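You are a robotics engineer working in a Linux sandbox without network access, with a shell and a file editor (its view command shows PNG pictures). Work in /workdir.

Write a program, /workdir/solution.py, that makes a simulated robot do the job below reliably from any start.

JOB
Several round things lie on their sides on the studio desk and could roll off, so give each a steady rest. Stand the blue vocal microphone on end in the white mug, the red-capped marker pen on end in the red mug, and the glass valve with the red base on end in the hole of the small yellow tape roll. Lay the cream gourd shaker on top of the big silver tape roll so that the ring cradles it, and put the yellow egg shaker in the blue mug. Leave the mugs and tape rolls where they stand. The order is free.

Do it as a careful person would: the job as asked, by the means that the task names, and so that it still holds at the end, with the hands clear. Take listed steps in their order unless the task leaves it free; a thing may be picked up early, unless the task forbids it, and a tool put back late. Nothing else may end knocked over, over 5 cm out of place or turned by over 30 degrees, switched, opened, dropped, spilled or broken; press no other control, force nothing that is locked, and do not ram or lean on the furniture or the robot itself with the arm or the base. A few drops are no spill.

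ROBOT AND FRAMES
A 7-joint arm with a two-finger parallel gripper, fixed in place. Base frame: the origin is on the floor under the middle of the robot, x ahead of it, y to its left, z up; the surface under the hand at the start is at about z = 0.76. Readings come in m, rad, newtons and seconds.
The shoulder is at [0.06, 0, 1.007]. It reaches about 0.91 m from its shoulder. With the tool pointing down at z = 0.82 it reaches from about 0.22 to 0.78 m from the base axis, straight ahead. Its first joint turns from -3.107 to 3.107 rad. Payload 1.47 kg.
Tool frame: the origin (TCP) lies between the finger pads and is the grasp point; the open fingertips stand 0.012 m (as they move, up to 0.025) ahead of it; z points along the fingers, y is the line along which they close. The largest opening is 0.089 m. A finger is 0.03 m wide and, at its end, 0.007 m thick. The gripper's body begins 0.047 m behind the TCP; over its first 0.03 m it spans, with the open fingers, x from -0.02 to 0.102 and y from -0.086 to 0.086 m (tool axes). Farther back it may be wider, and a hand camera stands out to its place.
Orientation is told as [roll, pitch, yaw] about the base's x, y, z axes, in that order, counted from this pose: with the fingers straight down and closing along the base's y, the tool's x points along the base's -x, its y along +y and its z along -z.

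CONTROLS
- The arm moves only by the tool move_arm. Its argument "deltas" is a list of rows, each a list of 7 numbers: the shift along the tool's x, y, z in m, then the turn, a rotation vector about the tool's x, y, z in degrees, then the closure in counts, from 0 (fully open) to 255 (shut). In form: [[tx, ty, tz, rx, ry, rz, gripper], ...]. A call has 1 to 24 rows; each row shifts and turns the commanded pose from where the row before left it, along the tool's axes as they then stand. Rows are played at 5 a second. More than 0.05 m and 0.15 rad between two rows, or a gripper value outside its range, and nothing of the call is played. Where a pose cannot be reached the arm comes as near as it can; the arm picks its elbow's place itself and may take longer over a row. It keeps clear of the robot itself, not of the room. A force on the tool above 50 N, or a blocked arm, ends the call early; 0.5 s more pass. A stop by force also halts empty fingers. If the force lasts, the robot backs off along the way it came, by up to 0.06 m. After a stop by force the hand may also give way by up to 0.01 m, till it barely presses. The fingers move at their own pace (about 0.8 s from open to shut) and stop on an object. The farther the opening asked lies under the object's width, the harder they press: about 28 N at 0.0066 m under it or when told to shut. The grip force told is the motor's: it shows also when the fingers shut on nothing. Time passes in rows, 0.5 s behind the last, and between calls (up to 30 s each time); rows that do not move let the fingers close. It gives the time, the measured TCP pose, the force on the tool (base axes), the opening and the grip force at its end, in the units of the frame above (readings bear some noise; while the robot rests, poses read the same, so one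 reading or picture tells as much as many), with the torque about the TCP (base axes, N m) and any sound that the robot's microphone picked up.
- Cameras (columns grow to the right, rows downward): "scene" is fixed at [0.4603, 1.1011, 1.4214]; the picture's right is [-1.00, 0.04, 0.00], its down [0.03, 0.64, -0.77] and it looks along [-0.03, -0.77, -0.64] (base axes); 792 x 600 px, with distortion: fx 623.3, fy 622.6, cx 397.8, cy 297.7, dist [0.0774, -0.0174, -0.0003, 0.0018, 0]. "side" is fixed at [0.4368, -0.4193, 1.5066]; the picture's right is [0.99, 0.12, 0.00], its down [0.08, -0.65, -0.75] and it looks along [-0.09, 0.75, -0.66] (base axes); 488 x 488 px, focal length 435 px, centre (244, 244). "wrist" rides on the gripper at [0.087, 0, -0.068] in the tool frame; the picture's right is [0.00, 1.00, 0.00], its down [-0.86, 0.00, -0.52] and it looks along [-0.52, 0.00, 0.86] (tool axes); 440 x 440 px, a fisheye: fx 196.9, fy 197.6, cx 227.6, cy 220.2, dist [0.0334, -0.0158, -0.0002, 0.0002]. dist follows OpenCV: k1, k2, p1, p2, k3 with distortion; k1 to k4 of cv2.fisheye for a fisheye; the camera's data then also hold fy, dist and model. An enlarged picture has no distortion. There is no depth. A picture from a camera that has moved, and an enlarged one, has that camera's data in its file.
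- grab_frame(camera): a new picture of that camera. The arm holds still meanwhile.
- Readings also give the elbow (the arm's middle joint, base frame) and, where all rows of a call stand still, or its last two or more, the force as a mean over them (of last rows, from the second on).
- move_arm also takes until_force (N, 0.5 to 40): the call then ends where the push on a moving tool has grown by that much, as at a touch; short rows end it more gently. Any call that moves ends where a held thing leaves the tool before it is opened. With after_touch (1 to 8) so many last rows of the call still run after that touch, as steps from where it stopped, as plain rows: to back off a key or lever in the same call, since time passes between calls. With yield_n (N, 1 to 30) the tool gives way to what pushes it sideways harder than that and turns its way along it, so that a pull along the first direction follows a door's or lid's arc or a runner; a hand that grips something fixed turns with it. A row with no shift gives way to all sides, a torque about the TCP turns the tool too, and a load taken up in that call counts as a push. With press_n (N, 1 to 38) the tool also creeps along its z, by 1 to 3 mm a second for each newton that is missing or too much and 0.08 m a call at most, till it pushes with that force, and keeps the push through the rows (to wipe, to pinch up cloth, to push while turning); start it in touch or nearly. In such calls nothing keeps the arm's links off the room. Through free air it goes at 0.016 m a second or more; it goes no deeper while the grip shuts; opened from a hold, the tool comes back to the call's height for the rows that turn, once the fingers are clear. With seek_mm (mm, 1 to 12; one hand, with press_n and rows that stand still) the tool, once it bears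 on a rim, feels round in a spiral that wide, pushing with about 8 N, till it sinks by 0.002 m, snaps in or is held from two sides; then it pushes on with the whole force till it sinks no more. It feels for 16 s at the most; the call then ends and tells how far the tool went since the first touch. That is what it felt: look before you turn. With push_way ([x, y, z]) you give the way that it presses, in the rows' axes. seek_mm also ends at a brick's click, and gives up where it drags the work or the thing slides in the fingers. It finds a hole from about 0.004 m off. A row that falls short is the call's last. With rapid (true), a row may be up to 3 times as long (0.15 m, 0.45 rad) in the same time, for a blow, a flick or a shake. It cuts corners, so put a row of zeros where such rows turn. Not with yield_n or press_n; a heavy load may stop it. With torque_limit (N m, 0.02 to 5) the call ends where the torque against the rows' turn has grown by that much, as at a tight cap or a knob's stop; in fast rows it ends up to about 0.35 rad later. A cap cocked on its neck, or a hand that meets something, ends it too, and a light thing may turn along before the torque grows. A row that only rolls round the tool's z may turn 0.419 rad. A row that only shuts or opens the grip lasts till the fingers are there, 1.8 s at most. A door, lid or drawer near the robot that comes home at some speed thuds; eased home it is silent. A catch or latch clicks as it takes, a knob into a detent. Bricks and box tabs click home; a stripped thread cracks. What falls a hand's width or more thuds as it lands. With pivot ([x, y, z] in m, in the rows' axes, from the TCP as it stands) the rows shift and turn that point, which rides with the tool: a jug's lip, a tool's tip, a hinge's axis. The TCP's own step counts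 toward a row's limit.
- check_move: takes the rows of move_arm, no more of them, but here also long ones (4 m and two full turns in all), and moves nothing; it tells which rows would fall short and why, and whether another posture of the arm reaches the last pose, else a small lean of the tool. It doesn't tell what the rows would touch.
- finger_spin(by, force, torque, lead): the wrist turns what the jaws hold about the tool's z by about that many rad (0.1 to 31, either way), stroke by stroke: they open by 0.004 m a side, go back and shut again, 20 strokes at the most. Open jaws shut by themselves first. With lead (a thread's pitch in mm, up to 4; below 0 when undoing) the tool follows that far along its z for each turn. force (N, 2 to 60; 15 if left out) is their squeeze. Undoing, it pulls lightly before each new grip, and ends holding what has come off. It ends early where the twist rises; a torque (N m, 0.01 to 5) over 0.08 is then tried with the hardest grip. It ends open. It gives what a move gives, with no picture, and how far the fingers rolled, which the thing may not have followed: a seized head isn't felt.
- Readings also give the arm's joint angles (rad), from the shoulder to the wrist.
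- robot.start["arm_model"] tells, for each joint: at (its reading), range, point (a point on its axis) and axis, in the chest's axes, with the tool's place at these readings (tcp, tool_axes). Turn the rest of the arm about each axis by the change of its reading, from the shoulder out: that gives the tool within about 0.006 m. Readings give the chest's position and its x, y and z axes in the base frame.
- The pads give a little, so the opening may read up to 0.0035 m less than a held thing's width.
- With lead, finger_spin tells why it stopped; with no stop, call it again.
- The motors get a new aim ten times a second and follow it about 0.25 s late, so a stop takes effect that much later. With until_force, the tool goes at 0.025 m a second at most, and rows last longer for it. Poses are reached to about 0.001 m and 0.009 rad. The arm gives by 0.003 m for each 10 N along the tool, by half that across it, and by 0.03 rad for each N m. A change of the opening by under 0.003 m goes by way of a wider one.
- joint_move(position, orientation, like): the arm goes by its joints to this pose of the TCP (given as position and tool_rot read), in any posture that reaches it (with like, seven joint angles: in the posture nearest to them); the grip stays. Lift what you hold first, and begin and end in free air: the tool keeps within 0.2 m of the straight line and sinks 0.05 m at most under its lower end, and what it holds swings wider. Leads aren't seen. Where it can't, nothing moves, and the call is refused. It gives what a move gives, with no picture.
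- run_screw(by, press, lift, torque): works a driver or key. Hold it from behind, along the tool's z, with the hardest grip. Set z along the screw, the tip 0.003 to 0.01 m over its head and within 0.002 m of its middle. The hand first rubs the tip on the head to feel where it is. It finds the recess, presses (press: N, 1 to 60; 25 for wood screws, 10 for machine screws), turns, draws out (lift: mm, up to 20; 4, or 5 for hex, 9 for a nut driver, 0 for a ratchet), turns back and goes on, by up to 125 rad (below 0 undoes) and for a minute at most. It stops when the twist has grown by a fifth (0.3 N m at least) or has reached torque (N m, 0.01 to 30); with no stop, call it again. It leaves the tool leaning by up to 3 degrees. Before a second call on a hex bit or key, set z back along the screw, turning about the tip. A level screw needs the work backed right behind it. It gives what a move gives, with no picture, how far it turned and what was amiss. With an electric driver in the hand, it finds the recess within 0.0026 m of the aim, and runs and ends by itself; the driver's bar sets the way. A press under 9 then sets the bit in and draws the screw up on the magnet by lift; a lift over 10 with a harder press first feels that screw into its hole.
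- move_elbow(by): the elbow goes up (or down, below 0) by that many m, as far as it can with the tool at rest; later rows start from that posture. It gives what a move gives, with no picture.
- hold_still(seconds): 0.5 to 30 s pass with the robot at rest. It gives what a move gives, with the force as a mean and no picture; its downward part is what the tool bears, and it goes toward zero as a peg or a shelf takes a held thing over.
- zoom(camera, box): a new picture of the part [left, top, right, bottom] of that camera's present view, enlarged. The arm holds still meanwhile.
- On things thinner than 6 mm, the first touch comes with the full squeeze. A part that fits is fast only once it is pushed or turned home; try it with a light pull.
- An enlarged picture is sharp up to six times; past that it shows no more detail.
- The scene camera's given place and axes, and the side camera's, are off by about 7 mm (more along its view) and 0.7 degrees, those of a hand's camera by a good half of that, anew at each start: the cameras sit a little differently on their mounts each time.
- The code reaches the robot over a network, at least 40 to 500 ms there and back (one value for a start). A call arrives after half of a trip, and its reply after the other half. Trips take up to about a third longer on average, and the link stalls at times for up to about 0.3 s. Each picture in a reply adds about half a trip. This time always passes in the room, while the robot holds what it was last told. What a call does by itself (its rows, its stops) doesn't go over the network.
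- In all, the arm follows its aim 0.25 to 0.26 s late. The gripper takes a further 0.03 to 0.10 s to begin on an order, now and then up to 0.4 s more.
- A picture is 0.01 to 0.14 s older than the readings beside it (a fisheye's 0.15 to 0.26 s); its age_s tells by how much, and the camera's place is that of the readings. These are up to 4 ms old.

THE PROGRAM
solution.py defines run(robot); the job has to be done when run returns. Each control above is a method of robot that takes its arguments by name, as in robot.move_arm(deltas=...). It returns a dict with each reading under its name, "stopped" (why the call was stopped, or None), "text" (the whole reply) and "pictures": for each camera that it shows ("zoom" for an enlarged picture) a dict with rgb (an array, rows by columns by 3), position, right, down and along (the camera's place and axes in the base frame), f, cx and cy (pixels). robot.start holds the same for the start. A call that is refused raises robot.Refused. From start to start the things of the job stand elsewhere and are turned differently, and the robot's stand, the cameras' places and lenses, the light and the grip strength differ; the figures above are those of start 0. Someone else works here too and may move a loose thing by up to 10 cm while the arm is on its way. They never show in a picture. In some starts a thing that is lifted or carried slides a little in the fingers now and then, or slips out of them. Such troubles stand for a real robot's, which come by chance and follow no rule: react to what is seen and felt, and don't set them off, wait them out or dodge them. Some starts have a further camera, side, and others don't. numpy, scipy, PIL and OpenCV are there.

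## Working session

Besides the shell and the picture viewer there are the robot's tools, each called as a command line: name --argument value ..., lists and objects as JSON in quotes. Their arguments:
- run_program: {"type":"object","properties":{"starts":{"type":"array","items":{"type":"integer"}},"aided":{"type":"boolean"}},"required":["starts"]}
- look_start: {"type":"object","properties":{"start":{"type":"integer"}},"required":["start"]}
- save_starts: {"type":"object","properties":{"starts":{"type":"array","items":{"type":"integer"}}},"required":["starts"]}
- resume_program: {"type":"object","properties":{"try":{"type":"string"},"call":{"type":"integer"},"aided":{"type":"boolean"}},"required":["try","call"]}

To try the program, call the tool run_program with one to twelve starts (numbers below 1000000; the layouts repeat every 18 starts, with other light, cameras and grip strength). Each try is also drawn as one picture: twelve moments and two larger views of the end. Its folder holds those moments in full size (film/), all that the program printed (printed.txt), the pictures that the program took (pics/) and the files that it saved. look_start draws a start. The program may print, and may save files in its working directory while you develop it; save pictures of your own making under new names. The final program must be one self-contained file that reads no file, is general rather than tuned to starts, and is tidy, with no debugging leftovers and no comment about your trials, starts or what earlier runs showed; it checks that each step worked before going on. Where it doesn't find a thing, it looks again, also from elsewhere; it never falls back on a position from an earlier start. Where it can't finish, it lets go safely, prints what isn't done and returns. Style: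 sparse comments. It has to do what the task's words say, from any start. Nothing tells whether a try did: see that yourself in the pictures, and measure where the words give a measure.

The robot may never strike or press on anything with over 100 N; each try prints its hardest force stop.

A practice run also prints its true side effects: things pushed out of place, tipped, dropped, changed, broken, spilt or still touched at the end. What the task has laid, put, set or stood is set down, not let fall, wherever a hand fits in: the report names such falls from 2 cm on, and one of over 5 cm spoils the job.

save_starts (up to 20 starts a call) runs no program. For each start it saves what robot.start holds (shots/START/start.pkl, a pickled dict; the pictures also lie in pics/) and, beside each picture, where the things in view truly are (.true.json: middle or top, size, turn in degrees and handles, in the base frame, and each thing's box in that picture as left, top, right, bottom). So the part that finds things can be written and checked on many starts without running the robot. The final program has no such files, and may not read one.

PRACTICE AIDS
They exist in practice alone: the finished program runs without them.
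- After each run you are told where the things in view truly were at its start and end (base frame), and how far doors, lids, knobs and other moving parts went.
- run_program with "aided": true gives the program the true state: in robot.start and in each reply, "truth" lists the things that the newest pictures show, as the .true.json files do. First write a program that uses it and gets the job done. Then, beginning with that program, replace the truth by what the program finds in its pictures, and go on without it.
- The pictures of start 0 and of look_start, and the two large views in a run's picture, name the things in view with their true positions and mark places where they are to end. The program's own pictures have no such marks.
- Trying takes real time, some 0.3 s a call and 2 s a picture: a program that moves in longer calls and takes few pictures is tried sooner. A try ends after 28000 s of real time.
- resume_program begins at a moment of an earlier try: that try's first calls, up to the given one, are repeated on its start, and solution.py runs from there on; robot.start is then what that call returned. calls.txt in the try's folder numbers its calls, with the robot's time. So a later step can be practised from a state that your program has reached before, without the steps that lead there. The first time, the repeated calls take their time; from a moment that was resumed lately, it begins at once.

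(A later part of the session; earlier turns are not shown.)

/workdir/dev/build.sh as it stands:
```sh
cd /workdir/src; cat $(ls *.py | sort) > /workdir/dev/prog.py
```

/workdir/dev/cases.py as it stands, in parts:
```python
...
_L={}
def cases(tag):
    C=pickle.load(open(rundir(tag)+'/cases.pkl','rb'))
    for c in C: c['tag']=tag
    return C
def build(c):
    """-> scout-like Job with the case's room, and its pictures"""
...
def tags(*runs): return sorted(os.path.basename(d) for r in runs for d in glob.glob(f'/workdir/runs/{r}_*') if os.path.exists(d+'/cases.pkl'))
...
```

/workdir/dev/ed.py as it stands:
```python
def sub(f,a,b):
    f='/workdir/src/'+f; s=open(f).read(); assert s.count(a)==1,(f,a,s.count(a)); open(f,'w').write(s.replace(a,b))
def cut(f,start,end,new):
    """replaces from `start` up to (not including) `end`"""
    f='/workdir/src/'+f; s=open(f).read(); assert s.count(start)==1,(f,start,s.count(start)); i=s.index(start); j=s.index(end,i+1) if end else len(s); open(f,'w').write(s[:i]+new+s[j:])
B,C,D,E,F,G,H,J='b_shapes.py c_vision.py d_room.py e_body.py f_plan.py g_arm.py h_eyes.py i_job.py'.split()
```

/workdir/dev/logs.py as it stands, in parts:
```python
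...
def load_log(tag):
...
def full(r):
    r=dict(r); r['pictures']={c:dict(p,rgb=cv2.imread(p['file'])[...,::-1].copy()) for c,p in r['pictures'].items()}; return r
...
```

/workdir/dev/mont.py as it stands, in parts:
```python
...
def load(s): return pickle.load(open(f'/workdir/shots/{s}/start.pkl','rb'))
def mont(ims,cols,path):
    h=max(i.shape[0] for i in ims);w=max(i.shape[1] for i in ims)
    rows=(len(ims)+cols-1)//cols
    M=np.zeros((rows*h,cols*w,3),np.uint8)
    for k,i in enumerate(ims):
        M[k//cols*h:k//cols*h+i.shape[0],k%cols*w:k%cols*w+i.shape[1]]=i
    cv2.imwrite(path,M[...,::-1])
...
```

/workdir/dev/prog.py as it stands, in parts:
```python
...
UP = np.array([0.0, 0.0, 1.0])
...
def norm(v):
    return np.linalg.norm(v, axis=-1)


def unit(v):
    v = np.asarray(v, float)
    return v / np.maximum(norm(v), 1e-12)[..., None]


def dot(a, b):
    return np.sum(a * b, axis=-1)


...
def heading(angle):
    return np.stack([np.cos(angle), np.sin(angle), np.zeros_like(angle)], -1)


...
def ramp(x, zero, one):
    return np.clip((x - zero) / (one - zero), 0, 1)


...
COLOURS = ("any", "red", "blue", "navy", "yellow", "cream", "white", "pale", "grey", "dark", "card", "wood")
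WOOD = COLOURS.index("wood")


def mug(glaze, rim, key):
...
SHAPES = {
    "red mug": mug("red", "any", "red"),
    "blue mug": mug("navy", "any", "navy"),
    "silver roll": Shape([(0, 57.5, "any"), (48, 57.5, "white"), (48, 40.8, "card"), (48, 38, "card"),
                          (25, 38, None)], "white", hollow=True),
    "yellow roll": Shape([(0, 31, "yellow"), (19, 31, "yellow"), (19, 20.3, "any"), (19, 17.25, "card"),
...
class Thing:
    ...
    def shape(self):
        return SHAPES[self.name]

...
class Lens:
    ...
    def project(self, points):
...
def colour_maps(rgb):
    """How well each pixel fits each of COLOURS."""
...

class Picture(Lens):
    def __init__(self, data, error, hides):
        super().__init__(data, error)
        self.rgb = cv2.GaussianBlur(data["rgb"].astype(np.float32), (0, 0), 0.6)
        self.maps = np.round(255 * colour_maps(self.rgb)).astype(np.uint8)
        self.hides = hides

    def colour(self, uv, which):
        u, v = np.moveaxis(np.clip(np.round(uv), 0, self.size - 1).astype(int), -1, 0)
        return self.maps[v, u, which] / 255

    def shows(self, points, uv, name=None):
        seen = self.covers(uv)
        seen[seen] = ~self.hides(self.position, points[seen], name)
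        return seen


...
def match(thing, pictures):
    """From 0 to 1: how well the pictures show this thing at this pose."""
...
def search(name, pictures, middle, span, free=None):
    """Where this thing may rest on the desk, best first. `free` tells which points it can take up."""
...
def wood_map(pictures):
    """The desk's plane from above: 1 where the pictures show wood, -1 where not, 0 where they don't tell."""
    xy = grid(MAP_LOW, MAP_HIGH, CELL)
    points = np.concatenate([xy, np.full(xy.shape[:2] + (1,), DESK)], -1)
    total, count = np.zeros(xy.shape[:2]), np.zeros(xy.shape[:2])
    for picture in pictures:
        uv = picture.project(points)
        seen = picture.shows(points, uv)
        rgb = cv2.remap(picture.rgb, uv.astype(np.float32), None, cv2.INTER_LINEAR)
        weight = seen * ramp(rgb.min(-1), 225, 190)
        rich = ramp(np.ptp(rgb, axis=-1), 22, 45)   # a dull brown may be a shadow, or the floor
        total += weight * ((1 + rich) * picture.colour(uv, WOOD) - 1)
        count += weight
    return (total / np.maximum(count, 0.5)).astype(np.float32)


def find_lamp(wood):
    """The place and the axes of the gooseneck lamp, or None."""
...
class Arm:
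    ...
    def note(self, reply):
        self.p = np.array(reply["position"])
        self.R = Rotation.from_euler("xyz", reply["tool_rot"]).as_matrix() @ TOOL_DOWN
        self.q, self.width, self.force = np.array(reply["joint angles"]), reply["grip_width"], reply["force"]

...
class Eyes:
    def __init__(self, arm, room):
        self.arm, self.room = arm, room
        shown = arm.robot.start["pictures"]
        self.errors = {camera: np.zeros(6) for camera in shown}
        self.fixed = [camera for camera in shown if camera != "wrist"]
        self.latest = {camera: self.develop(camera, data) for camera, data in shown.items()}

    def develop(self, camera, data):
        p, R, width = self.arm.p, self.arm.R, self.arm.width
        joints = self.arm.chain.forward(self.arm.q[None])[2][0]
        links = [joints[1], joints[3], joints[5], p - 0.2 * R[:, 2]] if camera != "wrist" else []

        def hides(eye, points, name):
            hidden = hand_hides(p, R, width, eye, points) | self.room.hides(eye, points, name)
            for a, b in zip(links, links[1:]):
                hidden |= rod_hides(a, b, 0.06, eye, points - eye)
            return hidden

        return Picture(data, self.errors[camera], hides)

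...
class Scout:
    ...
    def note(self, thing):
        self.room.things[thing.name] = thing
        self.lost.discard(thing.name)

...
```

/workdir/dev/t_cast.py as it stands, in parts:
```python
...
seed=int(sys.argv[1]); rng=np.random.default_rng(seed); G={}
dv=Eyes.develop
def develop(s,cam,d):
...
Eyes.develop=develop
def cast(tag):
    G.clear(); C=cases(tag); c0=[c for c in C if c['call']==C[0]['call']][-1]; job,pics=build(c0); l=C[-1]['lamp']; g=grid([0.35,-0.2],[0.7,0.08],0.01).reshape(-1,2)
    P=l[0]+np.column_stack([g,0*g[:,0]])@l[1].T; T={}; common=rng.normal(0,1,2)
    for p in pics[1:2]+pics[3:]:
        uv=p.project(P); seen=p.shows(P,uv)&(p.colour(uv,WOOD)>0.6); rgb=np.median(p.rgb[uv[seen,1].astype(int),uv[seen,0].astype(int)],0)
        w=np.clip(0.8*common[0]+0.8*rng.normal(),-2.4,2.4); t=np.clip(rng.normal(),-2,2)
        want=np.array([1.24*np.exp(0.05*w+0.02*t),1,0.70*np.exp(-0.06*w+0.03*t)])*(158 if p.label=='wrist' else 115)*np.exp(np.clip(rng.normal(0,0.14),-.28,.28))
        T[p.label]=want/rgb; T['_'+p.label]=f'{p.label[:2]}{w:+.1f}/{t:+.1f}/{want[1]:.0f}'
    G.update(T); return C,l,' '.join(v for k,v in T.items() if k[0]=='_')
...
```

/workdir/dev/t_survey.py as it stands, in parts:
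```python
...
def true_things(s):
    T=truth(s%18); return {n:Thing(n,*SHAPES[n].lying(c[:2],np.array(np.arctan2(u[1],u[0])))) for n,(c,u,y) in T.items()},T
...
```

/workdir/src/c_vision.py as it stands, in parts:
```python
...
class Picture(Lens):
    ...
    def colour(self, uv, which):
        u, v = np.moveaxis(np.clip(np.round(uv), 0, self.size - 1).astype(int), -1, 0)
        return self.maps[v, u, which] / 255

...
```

```bash
cd /workdir; export OPENBLAS_NUM_THREADS=1; cp -r src v/src_c7a; cat > v/x.py <<'EOF'
import sys,time,re; sys.path.insert(0,'/workdir/dev')
from cases import *
def wb(rgb):
    pixels, gains = cv2.blur(rgb, (5, 5))[::4, ::4].astype(np.float32), np.ones(3, np.float32)
    for _ in range(3):
        wood = pixels[(colour_maps(pixels * gains)[..., WOOD] > 0.5) & (np.abs(pixels.max(-1)-165) < 70)]
        if len(wood) > 100:
            gains = np.float32([1.235,1,0.70]) / np.median(wood / wood[:, 1:2], 0)
    return gains,len(wood)
for tag in tags('021','023','027'):
    L=load_log(tag); out=tag[9:]+' '
    for cam in ('wrist','scene','side'):
        fs=[r['pictures'][cam]['file'] for n,a,r in L if not isinstance(r,str) and cam in r['pictures']]
        out+=' | '
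        for f in fs[:4]+fs[8:9] if cam=='wrist' else fs[:2]:
            g,n=wb(cv2.imread(f)[...,::-1].copy()); out+=f'{g[0]*100-100:3.0f},{g[2]*100-100:3.0f}'+(f'({n})' if f==fs[0] else '')+' '
    print(out)
EOF
python v/x.py
```

```text
100  |   5, -8(2736)   6, -9   3, -3   5, -7   5, -4  |  -0,  4(7871)  -0,  4  |  -4,  5(4980)  -4,  5 
73  |  -9, -4(1771) -10, -4 -12,  1 -10, -2  -9, -2  |   6, -7(6870)   6, -7  |   0, -2(4713)   0, -2 
75  |   4, -9(859)   2, -5   1, -3   2, -8   0, -2  |   3, -2(7881)   3, -2  | -15, 14(4078) -15, 15 
77  |  11,-13(2302)   8, -9   9,-10   9,-10   9,-10  |   7, -6(7434)   6, -6  |   5,-10(4021)   5,-10 
78  |   8,-18(887)   8,-17   7,-17   6,-17   7,-15  |   1,-10(7039)   1,-10  |   1,-11(2597)   1,-11 
79  |  13,-17(1628)  11,-14  11,-14  10,-15  10,-13  |   7, -6(7612)   7, -6  |  12,-10(3751)  12, -9 
83  |   2, -1(3554)  -0,  0   1, -0   1, -2   1,  0  |  -2,  4(7750)  -2,  5  |  -6,  6(4099)  -6,  7 
84  |   4, -7(1874)   5,-10   4, -7   5, -8   5, -7  |   5, -6(7698)   5, -6  |   3, -6(4445)   3, -7 
85  |   3, -7(1021)   3, -5   1, -3   2, -6   1, -6  |  -2, -2(9443)  -3, -0  |   2,  0(4491)   2,  1 
86  |   9,-12(3064)   9,-12  10,-12  11,-12   7,-10  |   9, -9(7537)   9, -9  |   1, -5(5113)   1, -5 
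88  |  10,-17(1989)   9,-15   9,-15   8,-15   9,-14  |   5,-10(6489)   5,-11  |   6, -8(4091)   6, -8 
94  |   3,-10(1112)  -0, -1  -2,  3  -0,  1   6,-17  |   1, -1(7255)   1, -1  |   1,  3(3947)   1,  2 
101  |   5, -9(1489)   3, -6   4, -5   2, -6   4, -7  |  -0, -3(7061)  -0, -3  |  -2,  3(3681)  -2,  4 
102  |   3, -8(1997)   4, -8   2, -5   3, -6   3, -5  |   6, -4(8465)   7, -4  |   6, -3(4303)   6, -3 
103  |   2, -8(835)  -0, -6   0, -4   1, -6  -0, -5  |   6, -4(7793)   6, -4  |  -2,  2(3445)  -2,  2 
104  |   5,-16(927)   3,-14   2,-11  10,-27   3,-11  |   4, -7(8154)   4, -7  |   9,-13(4468)   9,-13 
105  |   3,-10(1329)   2, -7   5, -8   2, -7   3, -7  |  -2,  0(7088)  -2, -0  |  -1, -1(4907)  -1, -1 
106  |   1, -5(1463)   2, -3   2, -3   2, -3   3, -2  |  -1,  2(7394)  -1,  2  |  -3,  8(3646)  -3,  8 
107  |   5, -6(2964)   5, -7   5, -4   4, -5   4, -4  |   3,  2(7568)   3,  2  |   4, -7(3022)   4, -7 
108  |  11,-20(1154)  12,-19  10,-16   8,-16  10,-16  |   7,-12(7807)   7,-12  |   5, -9(4918)   5, -9 
109  |  -0, -4(2330)  -1, -2   2, -5   0, -6  -2, -1  |   2,  1(8460)   2,  1  |  -2,  2(4637)  -2,  2 
110  |   1, -2(1901)   1, -1   2, -3   2, -4   3, -2  |   1, -1(7516)   2, -2  |   5, -0(3950)   5,  0 
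111  |   1, -4(1165)   1, -1   0,  0   1, -4   3, -2  |  -2,  2(9054)  -1,  1  |  -8, 11(4279)  -8, 11 
112  |   1, -4(1907)   2, -4   3, -6   2, -6   2, -4  |  -1,  1(9632)  -1,  1  |   6, -6(5008)   6, -7 
131  |   2,  0(2017)  -1,  4   1,  3  -0,  3   1,  3  |   3,  7(7029)   3,  7  |  -3,  9(3611)  -2,  9 
132  |   2, -9(991)  -0, -6  -0, -5   1, -8   1, -5  |  -0, -4(8715)   0, -4  |  -4,  2(4386)  -4,  2 
133  |  17,-13(2067)  13, -9  10, -3   9, -7   9, -5  |  -1,  6(7958)  -1,  6  |  -4,  6(4527)  -4,  7 
134  |   4, -9(2038)   5,-12   0, -3  12,-26   0, -3  |   0, -2(8011)   1, -3  |  -3,  6(3888)  -3,  6 
135  |   6,-13(2031)   4,-10   3, -9   4,-11   3, -8  |   1, -3(6537)   1, -3  |  -1, -2(4512)  -1, -2 
136  |   4,-15(2738)   2,-12   5,-15   2,-12   3,-10  |   4, -9(7038)   4, -9  |   1, -7(4240)   1, -6 
137  |   6,-10(1458)   7, -6   5, -4   3, -4   4, -3  |   4, -4(8319)   5, -6  |   0,  3(2156)   0,  3 
138  |  11,-10(2929)   8, -7   6, -5   7, -4   7, -4  |  -2,  3(7574)  -2,  3  |   1,  6(3830)   1,  6 
139  |   2, -9(1210)  -0, -8  -2, -2  -1, -6  -4, -7  |  -4,  2(7018)  -4,  2  |   1, -5(5025)   1, -6 
140  |   3, -7(1622)   3, -5   3, -4   3, -5   4, -4  |   4, -4(10565)   5, -5  |   2,  0(4502)   2, -1 
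141  |   2, -5(1965)   3, -5   3, -5   3, -5   3, -4  |   0,  1(7278)   0,  1  |  -4,  6(4615)  -5,  6 
142  |   2,-12(1976)   2,-12   1,-10   4,-14   2,-10  |   0, -5(6642)   0, -5  |   3,-11(3805)   3,-11 
```

```bash
cd /workdir; export OPENBLAS_NUM_THREADS=1; cat > v/x.py <<'EOF'
import sys; sys.path.insert(0,'/workdir/dev')
from ed import *
sub(C,'''class Picture(Lens):
    def __init__(self, data, error, hides):
        super().__init__(data, error)
        self.rgb = cv2.GaussianBlur(data["rgb"].astype(np.float32), (0, 0), 0.6)
''','''def white_balance(rgb):
    """The gains that take a camera's colour cast off the desk's wood."""
    pixels, gains = cv2.blur(rgb.astype(np.float32), (5, 5))[::4, ::4], np.ones(3, np.float32)
    well_lit = (pixels.max(-1) > 95) & (pixels.max(-1) < 235)
    for _ in range(3):
        wood = pixels[well_lit & (colour_maps(pixels * gains)[..., WOOD] > 0.3)]
        if len(wood) > 100:
            gains = np.clip(WOOD_TINT / np.median(wood / wood[:, 1:2], 0), 0.8, 1.25)
    return gains


class Picture(Lens):
    def __init__(self, data, error, gains, hides):
        super().__init__(data, error)
        rgb = cv2.GaussianBlur(data["rgb"].astype(np.float32), (0, 0), 0.6)
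        self.rgb = np.minimum(rgb * (gains + np.maximum(1 - gains, 0) * (rgb / 255) ** 6), 255)   # glare stays white
''')
sub(B,'''WOOD = COLOURS.index("wood")
''','''WOOD = COLOURS.index("wood")
WOOD_TINT = np.float32([1.21, 1, 0.735])
''')
sub(H,'''        self.fixed = [''','''        self.gains = {camera: white_balance(data["rgb"]) for camera, data in shown.items()}
        self.fixed = [''')
sub(H,"Picture(data, self.errors[camera], hides)","Picture(data, self.errors[camera], self.gains[camera], hides)")
EOF
python v/x.py; sh dev/build.sh
# the cast must be applied before the balance is estimated
python - <<'EOF'
s=open('/workdir/dev/t_cast.py').read()
a=s.index('dv=Eyes.develop'); b=s.index('def cast(tag)')
s=s[:a]+'''dv=Eyes.develop; wb=prog.white_balance
def tint(x,cam):
    x=x.astype(np.float32); g=G.get(cam,np.ones(3)); return np.clip(x*(g+np.maximum(1-g,0)*(x/255)**6),0,255)
def develop(s,cam,d):
    if cam not in s.__dict__.setdefault('seen',set()):
        s.seen.add(cam); s.gains[cam]=wb(tint(d['rgb'],cam)) if G else np.ones(3,np.float32)
    return dv(s,cam,dict(d,rgb=tint(d['rgb'],cam)))
Eyes.develop=develop
'''+s[b:]
open('/workdir/dev/t_cast.py','w').write(s)
EOF
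(timeout 570 python dev/t_cast.py 1 021 023 > v/c1.txt 2>&1 & timeout 570 python dev/t_cast.py 2 020 027 > v/c2.txt 2>&1; wait); cat v/c1.txt v/c2.txt | grep -v '| $'; cat v/c?.txt | wc -l
```

```text
021_start78 wr+0.7/-0.8/175 sc+0.1/+0.9/99 si+1.2/-0.0/97 noside | LOST white mug; LAMP [-0.05 -0.48  0.  ]
021_start84 wr+0.2/-0.0/168 sc+1.1/+0.9/119 si+0.6/-0.3/133 noside | find 53 gourd True 0.48>0.45 107; find 162 silver roll False 0.26>0.26 0; find 243 silver roll False 0.25>0.25 0
021_start88 wr-0.8/+0.6/209 sc+0.4/-1.3/125 si+0.5/-0.5/110 | find 55 gourd False 0.40>0.40 0
023_start101 wr+0.2/+0.4/164 sc-0.5/+0.8/106 si-0.4/-0.9/109 noside | find 62 silver roll False 0.29>0.29 0
023_start102 wr-2.4/-0.0/179 sc-1.1/-0.6/119 si-0.4/+0.7/152 | WRONG gourd 0.53 9
023_start104 wr-0.4/+2.0/179 sc-0.5/-0.8/116 si-0.8/+0.2/108 noside | LOST blue mug; LAMP [-0.68  0.18  0.  ]
023_start105 wr+0.8/-1.6/185 sc+0.9/+0.5/99 si+2.2/+2.0/99 noside | LOST blue mug; LAMP [-0.54   0.075  0.   ]
023_start109 wr+0.2/-1.6/204 sc-0.4/-1.5/125 si-0.2/+0.3/110 noside | WRONG gourd 0.54 10
020_start54 wr-0.2/-2.0/203 sc+1.1/-0.3/128 noside | HANDLE white mug; find 52 gourd True 0.38>0.51 94
020_start59 wr-1.0/-0.4/163 sc+1.3/-0.8/99 | HANDLE white mug
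020_start62 wr+1.8/-1.9/185 sc+1.6/-1.4/117 | LAMP [-0.035 -0.275  0.   ]
020_start63 wr+2.0/+0.3/152 sc-0.5/+0.6/112 | find 140 valve True 0.51>0.65 6
027_start134 wr-1.0/-1.3/145 sc-0.6/+0.7/138 si-1.2/+0.6/108 noside | HANDLE white mug
027_start137 wr-2.3/+0.8/153 sc-0.8/+0.9/126 si-0.5/-1.0/120 | find 67 silver roll False 0.30>0.30 0
45
```

```bash
cd /workdir; export OPENBLAS_NUM_THREADS=1; cat > v/x.py <<'EOF'
import sys,time; sys.path.insert(0,'/workdir/dev')
from cases import *
ims=[]
for tag in ['021_start78','023_start104','023_start105','020_start62']:
    C=cases(tag); c0=[c for c in C if c['call']==C[0]['call']][-1]; job,pics=build(c0); pics=pics[:4]
    wood=wood_map(pics); print(tag,job.eyes.gains,find_lamp(wood)[0]-C[-1]['lamp'][0])
    ims+=[cv2.resize(np.repeat(((wood+1)*127).astype(np.uint8)[...,None],3,2),(390,300))]+[cv2.resize(p.rgb.astype(np.uint8),(390,300)) for p in (pics[0],pics[2],pics[3])]
mont(ims,4,'v/a.png')
EOF
python v/x.py
```

```text
021_start78 {'scene': array([0.98912704, 1.        , 0.9495653 ], dtype=float32), 'wrist': array([1.0550818, 1.       , 0.869588 ], dtype=float32), 'side': array([0.99044627, 1.        , 0.9390386 ], dtype=float32)} [0. 0. 0.]
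023_start104 {'scene': array([1.0187033 , 1.        , 0.98120946], dtype=float32), 'wrist': array([1.0198047 , 1.        , 0.88621545], dtype=float32), 'side': array([1.063951 , 1.       , 0.9154175], dtype=float32)} [-0.005  0.     0.   ]
023_start105 {'scene': array([0.9627146, 1.       , 1.0528901], dtype=float32), 'wrist': array([1.0102043, 1.       , 0.9504198], dtype=float32), 'side': array([0.969213 , 1.       , 1.0404334], dtype=float32)} [0. 0. 0.]
020_start62 {'scene': array([0.9686125, 1.       , 1.1157799], dtype=float32), 'wrist': array([1.0418856, 1.       , 1.0181814], dtype=float32)} [ 0.005 -0.005  0.   ]
```

View /workdir/v/a.png

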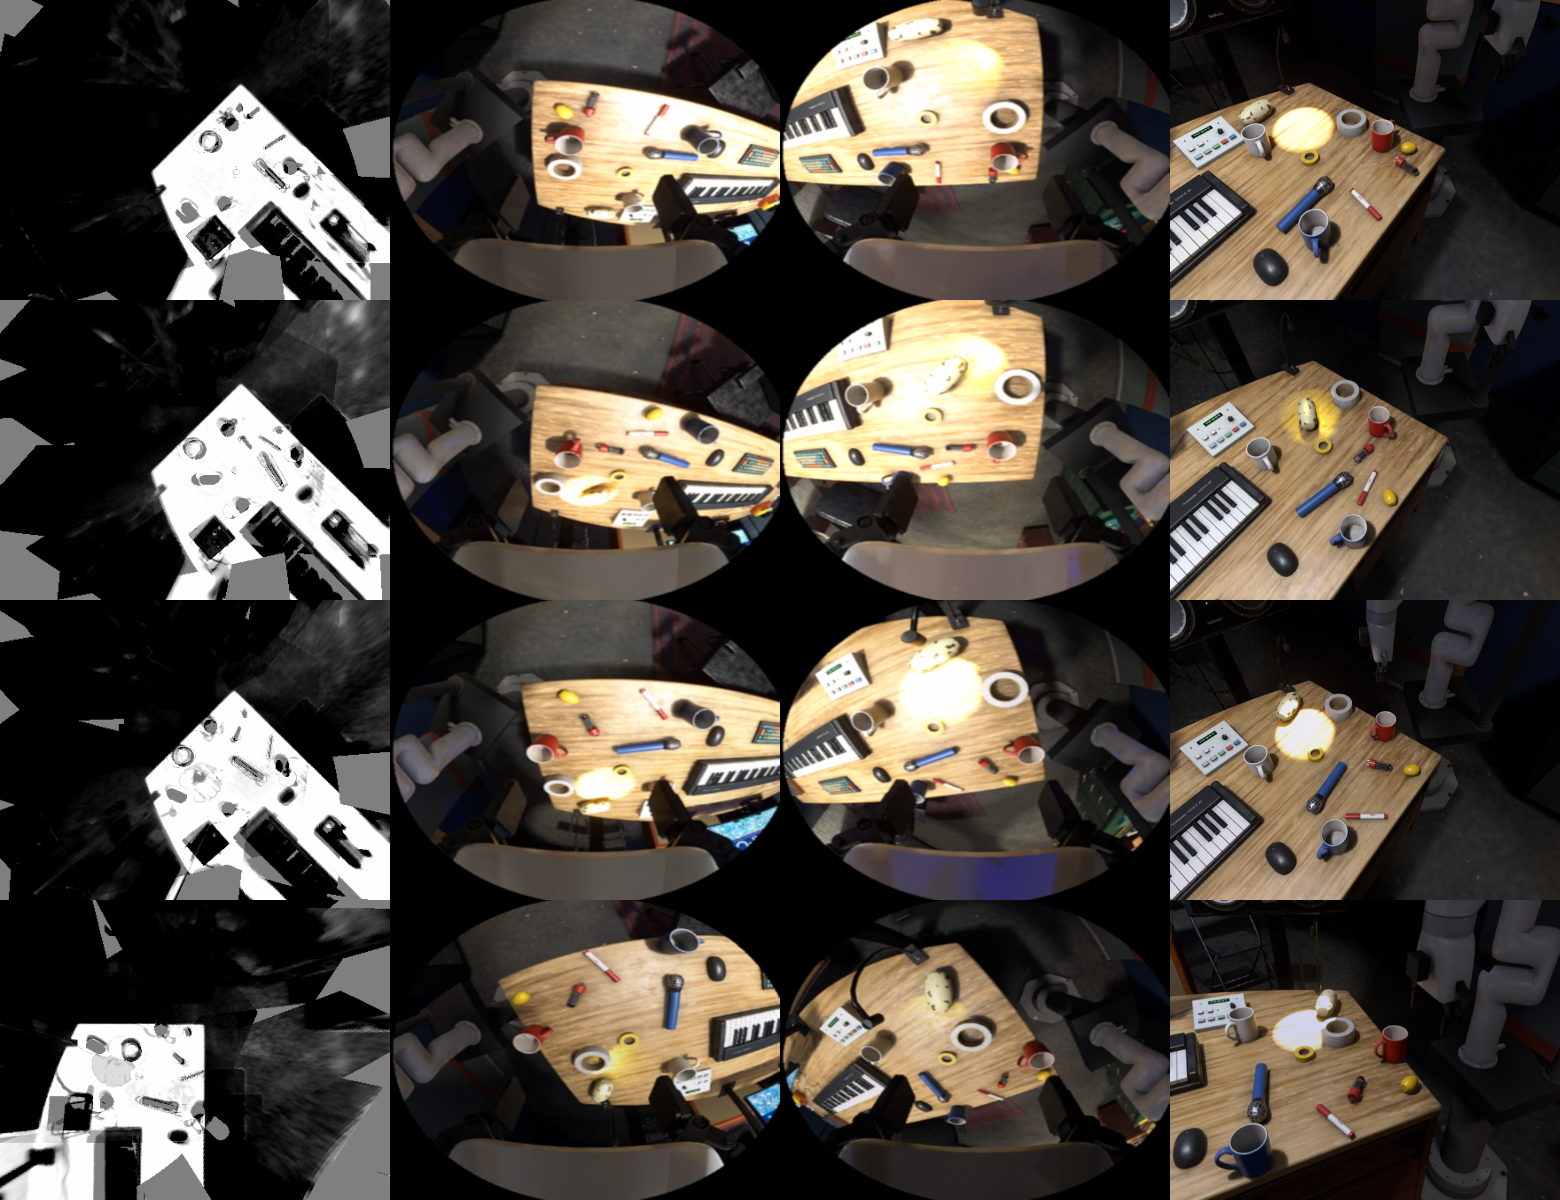

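```bash
cd /workdir; export OPENBLAS_NUM_THREADS=1; cat > v/x.py <<'EOF'
import sys,time; sys.path.insert(0,'/workdir/dev'); sys.argv=['x','1']
from t_cast import *
import t_cast
ims=[]
for seed,runs in ((1,('021','023')),(2,('020',))):
  t_cast.rng=rng=np.random.default_rng(seed)
  for tag in tags(*runs):
    C,l,desc=cast(tag); rng.random()
    if tag not in ['021_start78','023_start104','023_start105','020_start62']: continue
    c0=[c for c in C if c['call']==C[0]['call']][-1]; job,pics=build(c0); pics=pics[:4]
    wood=wood_map(pics); print(tag,desc,{k:np.round(v,2) for k,v in job.eyes.gains.items()},np.round(G['wrist'],2),np.round(G['scene'],2),find_lamp(wood)[0]-C[-1]['lamp'][0])
    ims+=[cv2.resize(np.repeat(((wood+1)*127).astype(np.uint8)[...,None],3,2),(390,300))]+[cv2.resize(p.rgb.astype(np.uint8),(390,300)) for p in (job.eyes.latest['wrist'],pics[2],pics[3])]
mont(ims,4,'v/a.png')
EOF
python v/x.py
```

```text
021_start78 wr+0.7/-0.8/175 sc+0.1/+0.9/99 si+1.2/-0.0/97 {'scene': array([0.97, 1.  , 1.  ], dtype=float32), 'wrist': array([1.12, 1.  , 0.85], dtype=float32), 'side': array([0.85, 1.  , 1.17], dtype=float32)} [1.2  1.12 0.91] [0.81 0.81 0.77] [-0.05 -0.47  0.  ]
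023_start104 wr-0.4/+2.0/179 sc-0.5/-0.8/116 si-0.8/+0.2/108 {'scene': array([1.07, 1.  , 1.01], dtype=float32), 'wrist': array([1.11, 1.  , 0.8 ], dtype=float32), 'side': array([1.05, 1.  , 0.96], dtype=float32)} [1.14 1.1  1.09] [0.99 1.04 1.01] [-0.68  0.18  0.  ]
023_start105 wr+0.8/-1.6/185 sc+0.9/+0.5/99 si+2.2/+2.0/99 {'scene': array([0.96, 1.  , 1.04], dtype=float32), 'wrist': array([1.09, 1.  , 0.92], dtype=float32), 'side': array([0.88, 1.  , 1.09], dtype=float32)} [1.16 1.13 0.99] [0.93 0.93 0.94] [-0.54   0.075  0.   ]
020_start62 wr+1.8/-1.9/185 sc+1.6/-1.4/117 {'scene': array([0.96, 1.  , 1.17], dtype=float32), 'wrist': array([1.06, 1.  , 0.95], dtype=float32)} [1.46 1.34 1.16] [1.15 1.14 1.09] [ 0.01  -0.015  0.   ]
```

View /workdir/v/a.png

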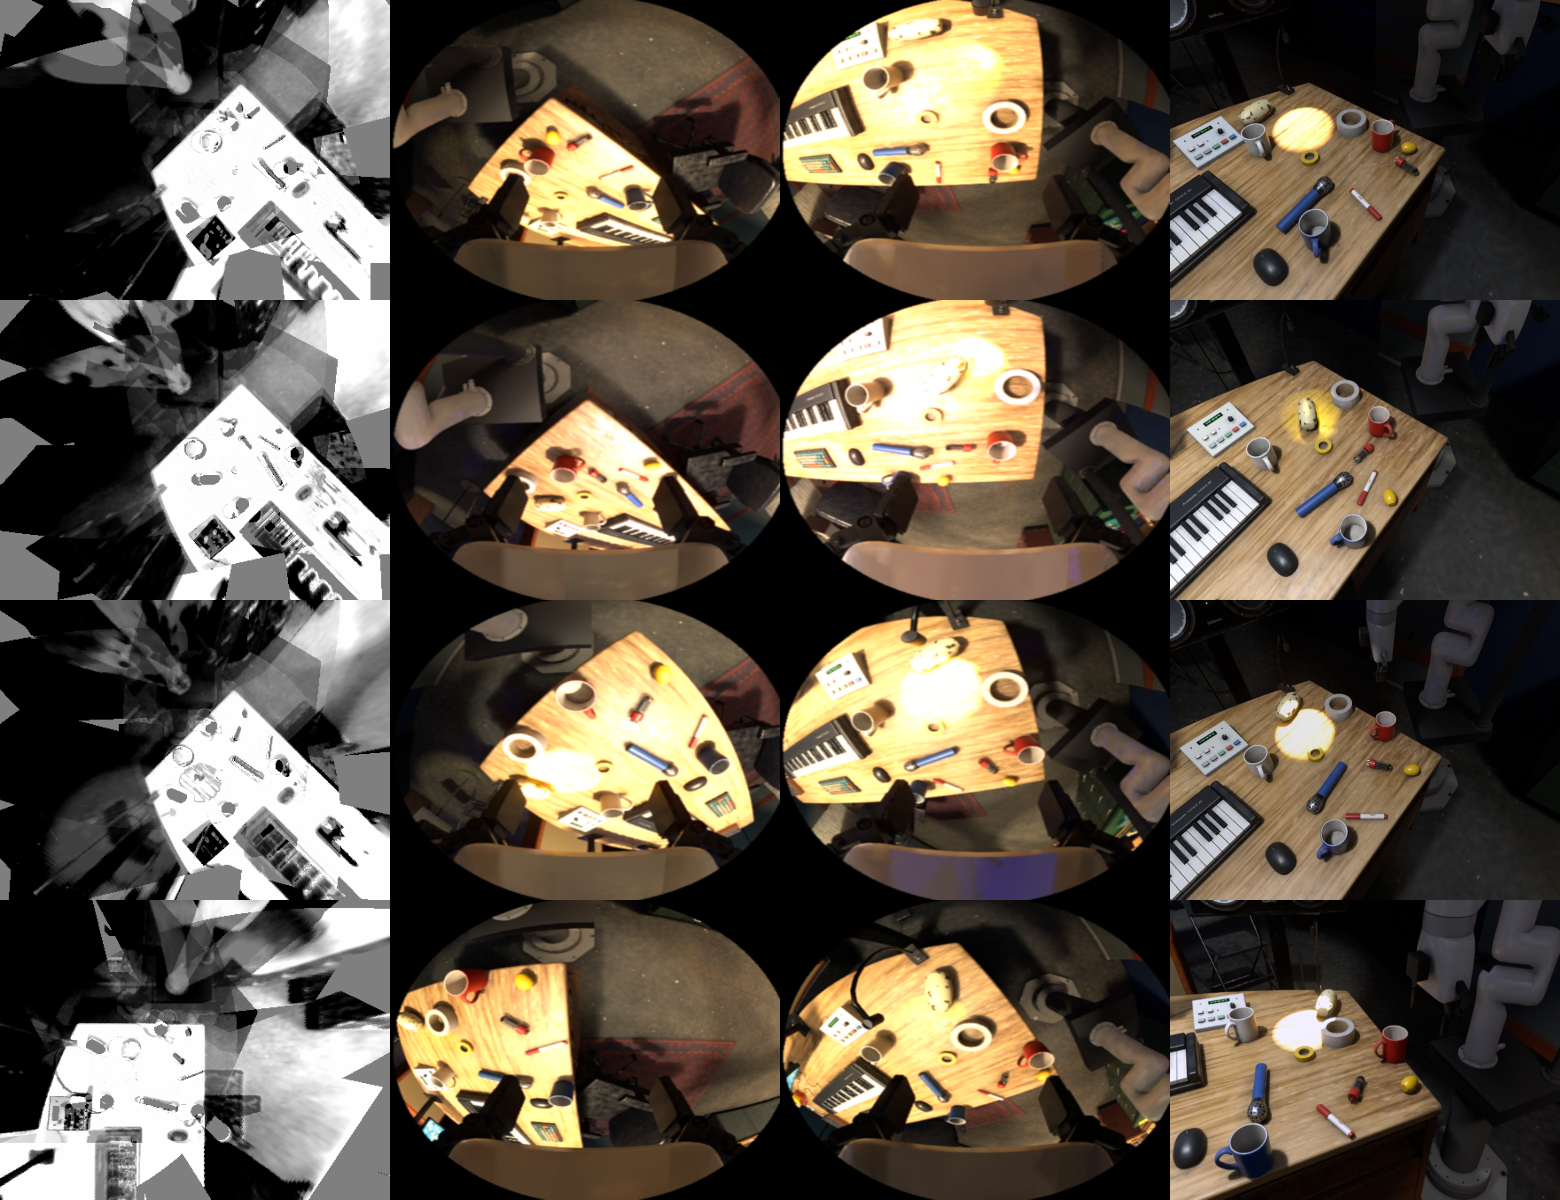

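```bash
cd /workdir; export OPENBLAS_NUM_THREADS=1; cat > v/x.py <<'EOF'
import sys; sys.path.insert(0,'/workdir/dev')
from ed import *
cut(C,'def white_balance(rgb):','class Picture(Lens):','''def lit_like_desk(rgb):
    """How far each pixel is among the picture's bright ones, as the desk is and the floor is not."""
    return ramp(rgb.max(-1) / np.percentile(rgb.max(-1), 95), 0.45, 0.62)


def white_balance(rgb):
    """The gains that take most of a camera's colour cast off the desk's wood."""
    pixels = cv2.blur(rgb.astype(np.float32), (5, 5))[::4, ::4]
    wood = pixels[(lit_like_desk(pixels) == 1) & (pixels.max(-1) < 245) & np.all(np.diff(pixels) < 0, -1)]
    tint = np.median(wood / wood[:, 1:2], 0) if len(wood) > 100 else WOOD_TINT
    return np.clip((WOOD_TINT / tint) ** 0.7, 0.88, 1.15)


''')
sub(D,"""        rgb = cv2.remap(picture.rgb, uv.astype(np.float32), None, cv2.INTER_LINEAR)
        weight = seen * ramp(rgb.min(-1), 225, 190)
        rich = ramp(np.ptp(rgb, axis=-1), 22, 45)   # a dull brown may be a shadow, or the floor
        total += weight * ((1 + rich) * picture.colour(uv, WOOD) - 1)
""","""        glare, lit = (cv2.remap(chart, uv.astype(np.float32), None, cv2.INTER_LINEAR)
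                      for chart in (ramp(picture.rgb.min(-1), 190, 225), lit_like_desk(picture.rgb)))
        weight = seen * (1 - glare)
        total += weight * ((0.9 + 1.1 * lit) * picture.colour(uv, WOOD) - 1)
""")
EOF
python v/x.py; sh dev/build.sh; sed -n '/^def lit_like/,/^    def colour/p' src/c_vision.py
(timeout 570 python dev/t_cast.py 1 021 023 > v/c1.txt 2>&1 & timeout 570 python dev/t_cast.py 2 020 027 > v/c2.txt 2>&1; wait); cat v/c1.txt v/c2.txt | grep -v '| $'; cat v/c?.txt | wc -l
```

```text
def lit_like_desk(rgb):
    """How far each pixel is among the picture's bright ones, as the desk is and the floor is not."""
    return ramp(rgb.max(-1) / np.percentile(rgb.max(-1), 95), 0.45, 0.62)


def white_balance(rgb):
    """The gains that take most of a camera's colour cast off the desk's wood."""
    pixels = cv2.blur(rgb.astype(np.float32), (5, 5))[::4, ::4]
    wood = pixels[(lit_like_desk(pixels) == 1) & (pixels.max(-1) < 245) & np.all(np.diff(pixels) < 0, -1)]
    tint = np.median(wood / wood[:, 1:2], 0) if len(wood) > 100 else WOOD_TINT
    return np.clip((WOOD_TINT / tint) ** 0.7, 0.88, 1.15)


class Picture(Lens):
    def __init__(self, data, error, gains, hides):
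        super().__init__(data, error)
        rgb = cv2.GaussianBlur(data["rgb"].astype(np.float32), (0, 0), 0.6)
        self.rgb = np.minimum(rgb * (gains + np.maximum(1 - gains, 0) * (rgb / 255) ** 6), 255)   # glare stays white
        self.maps = np.round(255 * colour_maps(self.rgb)).astype(np.uint8)
        self.hides = hides

    def colour(self, uv, which):
021_start77 wr-0.3/+0.1/133 sc-1.0/-0.1/101 si-0.5/+0.1/116 noside | DESK 0.61 -0.005
021_start84 wr+0.2/-0.0/168 sc+1.1/+0.9/119 si+0.6/-0.3/133 noside | find 162 silver roll False 0.26>0.26 0; find 243 silver roll False 0.25>0.25 0
023_start101 wr+0.2/+0.4/164 sc-0.5/+0.8/106 si-0.4/-0.9/109 noside | find 62 silver roll False 0.29>0.29 0
023_start102 wr-2.4/-0.0/179 sc-1.1/-0.6/119 si-0.4/+0.7/152 | WRONG gourd 0.56 9; find 142 silver roll True 0.28>0.36 8
023_start105 wr+0.8/-1.6/185 sc+0.9/+0.5/99 si+2.2/+2.0/99 noside | LOST blue mug
023_start106 wr-1.6/+1.9/138 sc-0.8/+0.5/105 si-0.7/-0.6/113 | DESK 0.66 -0.005
023_start109 wr+0.2/-1.6/204 sc-0.4/-1.5/125 si-0.2/+0.3/110 noside | WRONG gourd 0.54 9
020_start54 wr-0.2/-2.0/203 sc+1.1/-0.3/128 noside | HANDLE white mug; find 52 gourd True 0.38>0.50 94
020_start59 wr-1.0/-0.4/163 sc+1.3/-0.8/99 | HANDLE white mug
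027_start134 wr-1.0/-1.3/145 sc-0.6/+0.7/138 si-1.2/+0.6/108 noside | HANDLE white mug
027_start137 wr-2.3/+0.8/153 sc-0.8/+0.9/126 si-0.5/-1.0/120 | find 67 silver roll False 0.30>0.30 0
027_start139 wr+1.0/+0.6/119 sc+1.5/+0.9/112 si+0.7/+0.6/151 | WRONG gourd 0.62 9
44
```

```bash
cd /workdir; export OPENBLAS_NUM_THREADS=1; sed -i 's|T\[p.label\]=want/rgb;|T[p.label]=want/rgb if seed else np.ones(3);|' dev/t_cast.py
(timeout 575 python dev/t_cast.py 0 021 023 > v/c1.txt 2>&1 & timeout 575 python dev/t_cast.py 0 020 027 > v/c2.txt 2>&1; wait); cat v/c1.txt v/c2.txt | grep -v '| $' | sed 's/ wr.*[0-9] \(noside \)\?|/ \1|/'; cat v/c?.txt | wc -l; python - <<'EOF'
import glob,re
for f in sorted(glob.glob('/workdir/runs/02[0137]*/dbg.txt')):
    h=eval(re.search(r'handles (\[.*\])',open(f).read()).group(1))
    e=[abs((a-b+180)%360-180) for a,b in h if b is not None]
    if max(e)>15: print(f,h)
EOF
```

```text
021_start88 noside | find 134 white mug False 0.41>0.41 0
023_start102 noside | find 142 silver roll True 0.28>0.35 6
020_start54 | HANDLE white mug
020_start59 noside | HANDLE white mug
020_start63 noside | find 140 valve True 0.51>0.62 6
027_start133 noside | LOST blue mug
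027_start135 noside | LOST blue mug
027_start139 noside | WRONG gourd 0.60 9
45
```

```bash
cd /workdir; export OPENBLAS_NUM_THREADS=1; cat > dev/t_tint.py <<'EOF'
import sys,time,collections; sys.path.insert(0,'/workdir/dev')
from cases import *
wb=prog.white_balance
for mode in sys.argv[1:]:
    if mode=='none': prog.white_balance=lambda rgb:np.ones(3,np.float32)
    else: prog.white_balance=wb; r,b=map(float,mode.split(',')); prog.WOOD_TINT=np.float32([r,1,b])
    S=collections.defaultdict(list); N=collections.defaultdict(list)
    for tag in tags('020','021','023','027'):
        C=cases(tag); c0=[c for c in C if c['call']==C[0]['call']][-1]; job,pics=build(c0); pics=pics[:4]
        for n,t in job.room.things.items(): S[n].append(match(t,pics))
        for c in C:
            if c['kind']=='find' and 16<c['call']<260 and c['res']:
                j,p=build(c); N[c['name']].append(match(Thing(*c['thing']),[x for x in p if not x.label.startswith('side')]))
    print(mode)
    for n in SHAPES: print(f'  {n:12s}',np.round(np.percentile(S[n],[0,10,50]),2),np.round(np.percentile(N[n],[0,10,50]),2))
EOF
(python dev/t_tint.py none 1.21,0.735 > v/c1.txt 2>&1 & python dev/t_tint.py 1.18,0.77 1.2,0.79 > v/c2.txt 2>&1; wait); paste v/c1.txt v/c2.txt
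```

```text
Still running in the background as job /tmp/bash_jobs.1000/b0af34d88584 (pid 4417).
```

```bash
cd /workdir; paste v/c1.txt v/c2.txt
```

```text
	1.18,0.77
	  red mug      [0.46 0.54 0.61] [0.31 0.36 0.53]
	  blue mug     [0.31 0.47 0.55] [0.26 0.28 0.46]
	  silver roll  [0.46 0.63 0.68] [0.   0.2  0.35]
	  yellow roll  [0.3  0.61 0.77] [0.21 0.28 0.59]
	  white mug    [0.52 0.57 0.66] [0.   0.25 0.45]
	  microphone   [0.36 0.62 0.74] [0.28 0.52 0.63]
	  gourd        [0.5  0.59 0.64] [0.27 0.37 0.51]
	  egg          [0.69 0.83 0.89] [0.56 0.69 0.82]
	  pen          [0.49 0.67 0.75] [0.38 0.66 0.75]
	  valve        [0.37 0.54 0.63] [0.27 0.52 0.61]
	1.2,0.79
	  red mug      [0.46 0.54 0.62] [0.32 0.37 0.53]
	  blue mug     [0.31 0.47 0.55] [0.26 0.28 0.46]
	  silver roll  [0.46 0.62 0.68] [0.   0.2  0.35]
	  yellow roll  [0.28 0.61 0.76] [0.21 0.27 0.58]
	  white mug    [0.52 0.57 0.66] [0.   0.25 0.45]
	  microphone   [0.37 0.62 0.74] [0.28 0.52 0.63]
	  gourd        [0.46 0.53 0.6 ] [0.21 0.3  0.48]
	  egg          [0.69 0.83 0.89] [0.56 0.68 0.82]
	  pen          [0.49 0.68 0.75] [0.39 0.66 0.75]
	  valve        [0.37 0.54 0.63] [0.27 0.52 0.61]
```

```bash
cd /workdir; cat /tmp/bash_jobs.1000/b0af34d88584/stderr; cat v/c1.txt; ps aux | grep python | head; free -m
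```

```text
agent     4576  0.0  0.0   4320  2672 ?        S    15:27   0:00 grep python
               total        used        free      shared  buff/cache   available
Mem:            3984         359        3550          13         300        3625
Swap:              0           0           0
```

```bash
cd /workdir; export OPENBLAS_NUM_THREADS=1; sed -i 's|^        C=cases(tag); c0=\[c for c in C if c\[.call.\]==C\[0\]|        import gc,cases as CS; CS._L.clear(); gc.collect()\n&|' dev/t_tint.py; (timeout 570 python -u dev/t_tint.py none > v/c1.txt 2>&1 & timeout 570 python -u dev/t_tint.py 1.21,0.735 > v/c3.txt 2>&1; wait); paste v/c1.txt v/c3.txt
```

```text
none	1.21,0.735
  red mug      [0.44 0.52 0.6 ] [0.26 0.32 0.5 ]	  red mug      [0.45 0.53 0.6 ] [0.26 0.35 0.49]
  blue mug     [0.33 0.47 0.54] [0.23 0.27 0.42]	  blue mug     [0.3  0.46 0.53] [0.25 0.27 0.43]
  silver roll  [0.44 0.62 0.7 ] [0.   0.21 0.34]	  silver roll  [0.49 0.66 0.7 ] [0.   0.22 0.35]
  yellow roll  [0.32 0.59 0.76] [0.21 0.27 0.57]	  yellow roll  [0.34 0.65 0.76] [0.22 0.28 0.6 ]
  white mug    [0.51 0.57 0.65] [0.   0.25 0.45]	  white mug    [0.51 0.58 0.66] [0.   0.25 0.46]
  microphone   [0.4  0.64 0.74] [0.28 0.52 0.63]	  microphone   [0.36 0.6  0.73] [0.28 0.49 0.61]
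  gourd        [0.5  0.59 0.64] [0.23 0.37 0.49]	  gourd        [0.49 0.57 0.63] [0.26 0.35 0.5 ]
  egg          [0.69 0.83 0.88] [0.56 0.68 0.81]	  egg          [0.69 0.83 0.88] [0.56 0.68 0.82]
  pen          [0.49 0.67 0.74] [0.36 0.66 0.75]	  pen          [0.49 0.68 0.75] [0.36 0.66 0.75]
  valve        [0.38 0.55 0.62] [0.27 0.53 0.61]	  valve        [0.36 0.54 0.62] [0.27 0.5  0.61]
```

```bash
cd /workdir; export OPENBLAS_NUM_THREADS=1; sed -i 's/np.float32(\[1.21, 1, 0.735\])/np.float32([1.19, 1, 0.76])/' src/b_shapes.py; sh dev/build.sh; cat > dev/t_handle2.py <<'EOF'
import sys,time,gc; sys.path.insert(0,'/workdir/dev')
from cases import *; import cases as CS
from t_survey import true_things
out=[]
for tag in tags(*sys.argv[2:]):
    CS._L.clear(); gc.collect()
    C=cases(tag); c=[c for c in C if c['call']>16][0]; job,_=build(c); L=CS._L[tag]; TT,T=true_things(int(tag[9:]))
    pics=[job.eyes.latest[k] for k in job.eyes.fixed]; labels=list(job.eyes.fixed)
    for n,a,r in L[1:17]:
        if n=='grab_frame' and 'wrist' in r['pictures']:
            pics.append(job.eyes.develop('wrist',full(r)['pictures']['wrist'])); labels.append('wrist')
        elif isinstance(r,dict) and 'grip_width' in r: job.arm.note(r)
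    for m in ('red mug','blue mug','white mug'):
        mug=job.room.things.get(m)
        if mug is None or norm(mug.centre-TT[m].centre)>0.01: continue
        ways = heading(np.radians(np.arange(0, 360, 4)))[:, None]
        angles = np.radians(np.linspace(-55, 80, 10))[:, None]
        points = mug.centre + (0.045 + 0.026 * np.cos(angles)) * ways + (0.051 + 0.027 * np.sin(angles)) * UP
        tangents = np.gradient(points, axis=1); D=[]
        for picture in pics:
            across = 0.01 * unit(np.cross(tangents, points - picture.position)); uv = picture.project(points)
            mlr=[cv2.remap(picture.rgb, picture.project(points + k * across).astype(np.float32), None, cv2.INTER_LINEAR) for k in (0, 1, -1)]
            D.append((*mlr,picture.colour(uv,mug.shape.key),picture.colour(uv,WOOD),picture.shows(points,uv),picture.colour(uv,mug.shape.colours[0])))
        out.append((tag,m,T[m][2],labels,D))
pickle.dump(out,open(sys.argv[1],'wb'))
EOF
(python dev/t_handle2.py v/h1.pkl 020 021 & python dev/t_handle2.py v/h2.pkl 023 027; wait); cat > v/h.py <<'EOF'
import sys,pickle; sys.path.insert(0,'/workdir/dev')
from prog import *
H=pickle.load(open('v/h1.pkl','rb'))+pickle.load(open('v/h2.pkl','rb'))
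def base(middle,left,right,key,wood,seen,own):
    ridge = np.sqrt(np.maximum(dot(middle - left, middle - right), 0)) / (norm(middle + left + right) / 3 + 30)
    return np.mean(((key+1-wood) * ramp(ridge, 0.03, 0.3) - 0.3) * seen, 1)
def tint(middle,left,right,key,wood,seen,own,k=2,b=0.3,pen=0.3):
    f=lambda x:np.concatenate([np.log(x.sum(-1,keepdims=True)+60)*0.6,k*np.log((x+20)/(x+20).mean(-1,keepdims=True))],-1)
    m,l,r=f(middle),f(left),f(right)
    ridge = np.sqrt(np.maximum(dot(m-l,m-r), 0))
    return np.mean(((key+1-wood+b) * ramp(ridge, 0.03, 0.3) - pen) * seen, 1)
def ev(name,fn):
    res={}
    for tag,m,y,labels,D in H:
        S=[fn(*d) for d in D]
        for side in (0,1):
            s=sum(x for x,l in zip(S,labels) if side or l!='side'); s=s+0.5*(np.roll(s,1)+np.roll(s,-1))
            d=np.abs((np.arange(0,360,4)-y+180)%360-180); res.setdefault(m,[]).append((round(float(s[d<=14].max()-s[d>22].max()),2),tag[9:],side))
    print(name)
    for m,v in res.items(): v.sort(); print('  ',m,v[len(v)//2][0],v[:5])
ev('base',base)
for k,b,pen in ((2,0,0.3),(3,0,0.3),(3,0.3,0.3),(2,0.3,0.3),(3,0.3,0.5),(3,0,0.15),(4,0,0.3)): ev((k,b,pen),lambda *a:tint(*a,k=k,b=b,pen=pen))
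EOF
python v/h.py
```

```text
base
   red mug 6.68 [(1.7, '139', 0), (2.71, '132', 1), (2.75, '132', 0), (2.88, '69', 0), (2.88, '69', 1)]
   blue mug 4.79 [(-0.33, '135', 0), (1.15, '104', 0), (1.62, '134', 0), (1.82, '54', 0), (1.82, '54', 1)]
   white mug 2.27 [(-0.89, '108', 0), (-0.39, '134', 0), (-0.02, '59', 0), (-0.02, '59', 1), (0.12, '58', 0)]
(2, 0, 0.3)
   red mug 9.83 [(2.63, '139', 0), (4.4, '85', 0), (4.6, '85', 1), (4.64, '69', 0), (4.64, '69', 1)]
   blue mug 5.5 [(0.02, '135', 0), (1.79, '54', 0), (1.79, '54', 1), (2.27, '104', 0), (2.39, '106', 0)]
   white mug 2.94 [(-0.36, '108', 0), (-0.14, '134', 0), (0.27, '54', 0), (0.27, '54', 1), (0.66, '94', 0)]
(3, 0, 0.3)
   red mug 10.04 [(2.55, '139', 0), (4.4, '85', 0), (4.47, '69', 0), (4.47, '69', 1), (4.55, '111', 0)]
   blue mug 5.24 [(0.34, '135', 0), (1.33, '134', 0), (1.35, '54', 0), (1.35, '54', 1), (2.05, '106', 0)]
   white mug 3.1 [(-0.42, '54', 0), (-0.42, '54', 1), (-0.02, '108', 0), (-0.02, '134', 0), (0.72, '94', 0)]
(3, 0.3, 0.3)
   red mug 11.56 [(2.89, '139', 0), (5.0, '85', 0), (5.37, '69', 0), (5.37, '69', 1), (5.4, '85', 1)]
   blue mug 6.09 [(0.32, '135', 0), (1.19, '54', 0), (1.19, '54', 1), (1.27, '134', 0), (2.1, '106', 0)]
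   white mug 4.23 [(-0.08, '54', 0), (-0.08, '54', 1), (0.31, '134', 0), (0.43, '108', 0), (1.09, '112', 0)]
(2, 0.3, 0.3)
   red mug 11.44 [(3.04, '139', 0), (5.15, '85', 0), (5.41, '85', 1), (5.74, '103', 0), (5.8, '69', 0)]
   blue mug 6.52 [(0.02, '135', 0), (2.05, '54', 0), (2.05, '54', 1), (2.45, '134', 0), (2.49, '104', 0)]
   white mug 4.06 [(0.06, '108', 0), (0.15, '134', 0), (1.27, '54', 0), (1.27, '54', 1), (1.44, '112', 0)]
(3, 0.3, 0.5)
   red mug 11.12 [(2.97, '139', 0), (4.91, '69', 0), (4.91, '69', 1), (5.05, '85', 0), (5.19, '85', 1)]
   blue mug 6.11 [(1.04, '135', 0), (2.13, '54', 0), (2.13, '54', 1), (2.24, '106', 0), (2.44, '104', 0)]
   white mug 3.54 [(-0.55, '54', 0), (-0.55, '54', 1), (0.16, '108', 0), (0.57, '134', 0), (0.95, '88', 0)]
(3, 0, 0.15)
   red mug 10.18 [(2.49, '139', 0), (4.11, '85', 0), (4.36, '85', 1), (4.46, '111', 0), (4.47, '69', 0)]
   blue mug 5.24 [(-0.19, '135', 0), (0.3, '54', 0), (0.3, '54', 1), (0.44, '134', 0), (1.15, '106', 0)]
   white mug 3.34 [(-0.41, '54', 0), (-0.41, '54', 1), (-0.22, '134', 0), (0.18, '108', 0), (0.54, '58', 0)]
(4, 0, 0.3)
   red mug 10.1 [(2.57, '139', 0), (4.08, '111', 0), (4.12, '85', 0), (4.2, '69', 0), (4.2, '69', 1)]
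   blue mug 5.1 [(0.54, '135', 0), (0.69, '134', 0), (0.78, '54', 0), (0.78, '54', 1), (1.34, '106', 0)]
   white mug 3.17 [(-0.54, '54', 0), (-0.54, '54', 1), (0.06, '134', 0), (0.1, '108', 0), (0.69, '94', 0)]
```

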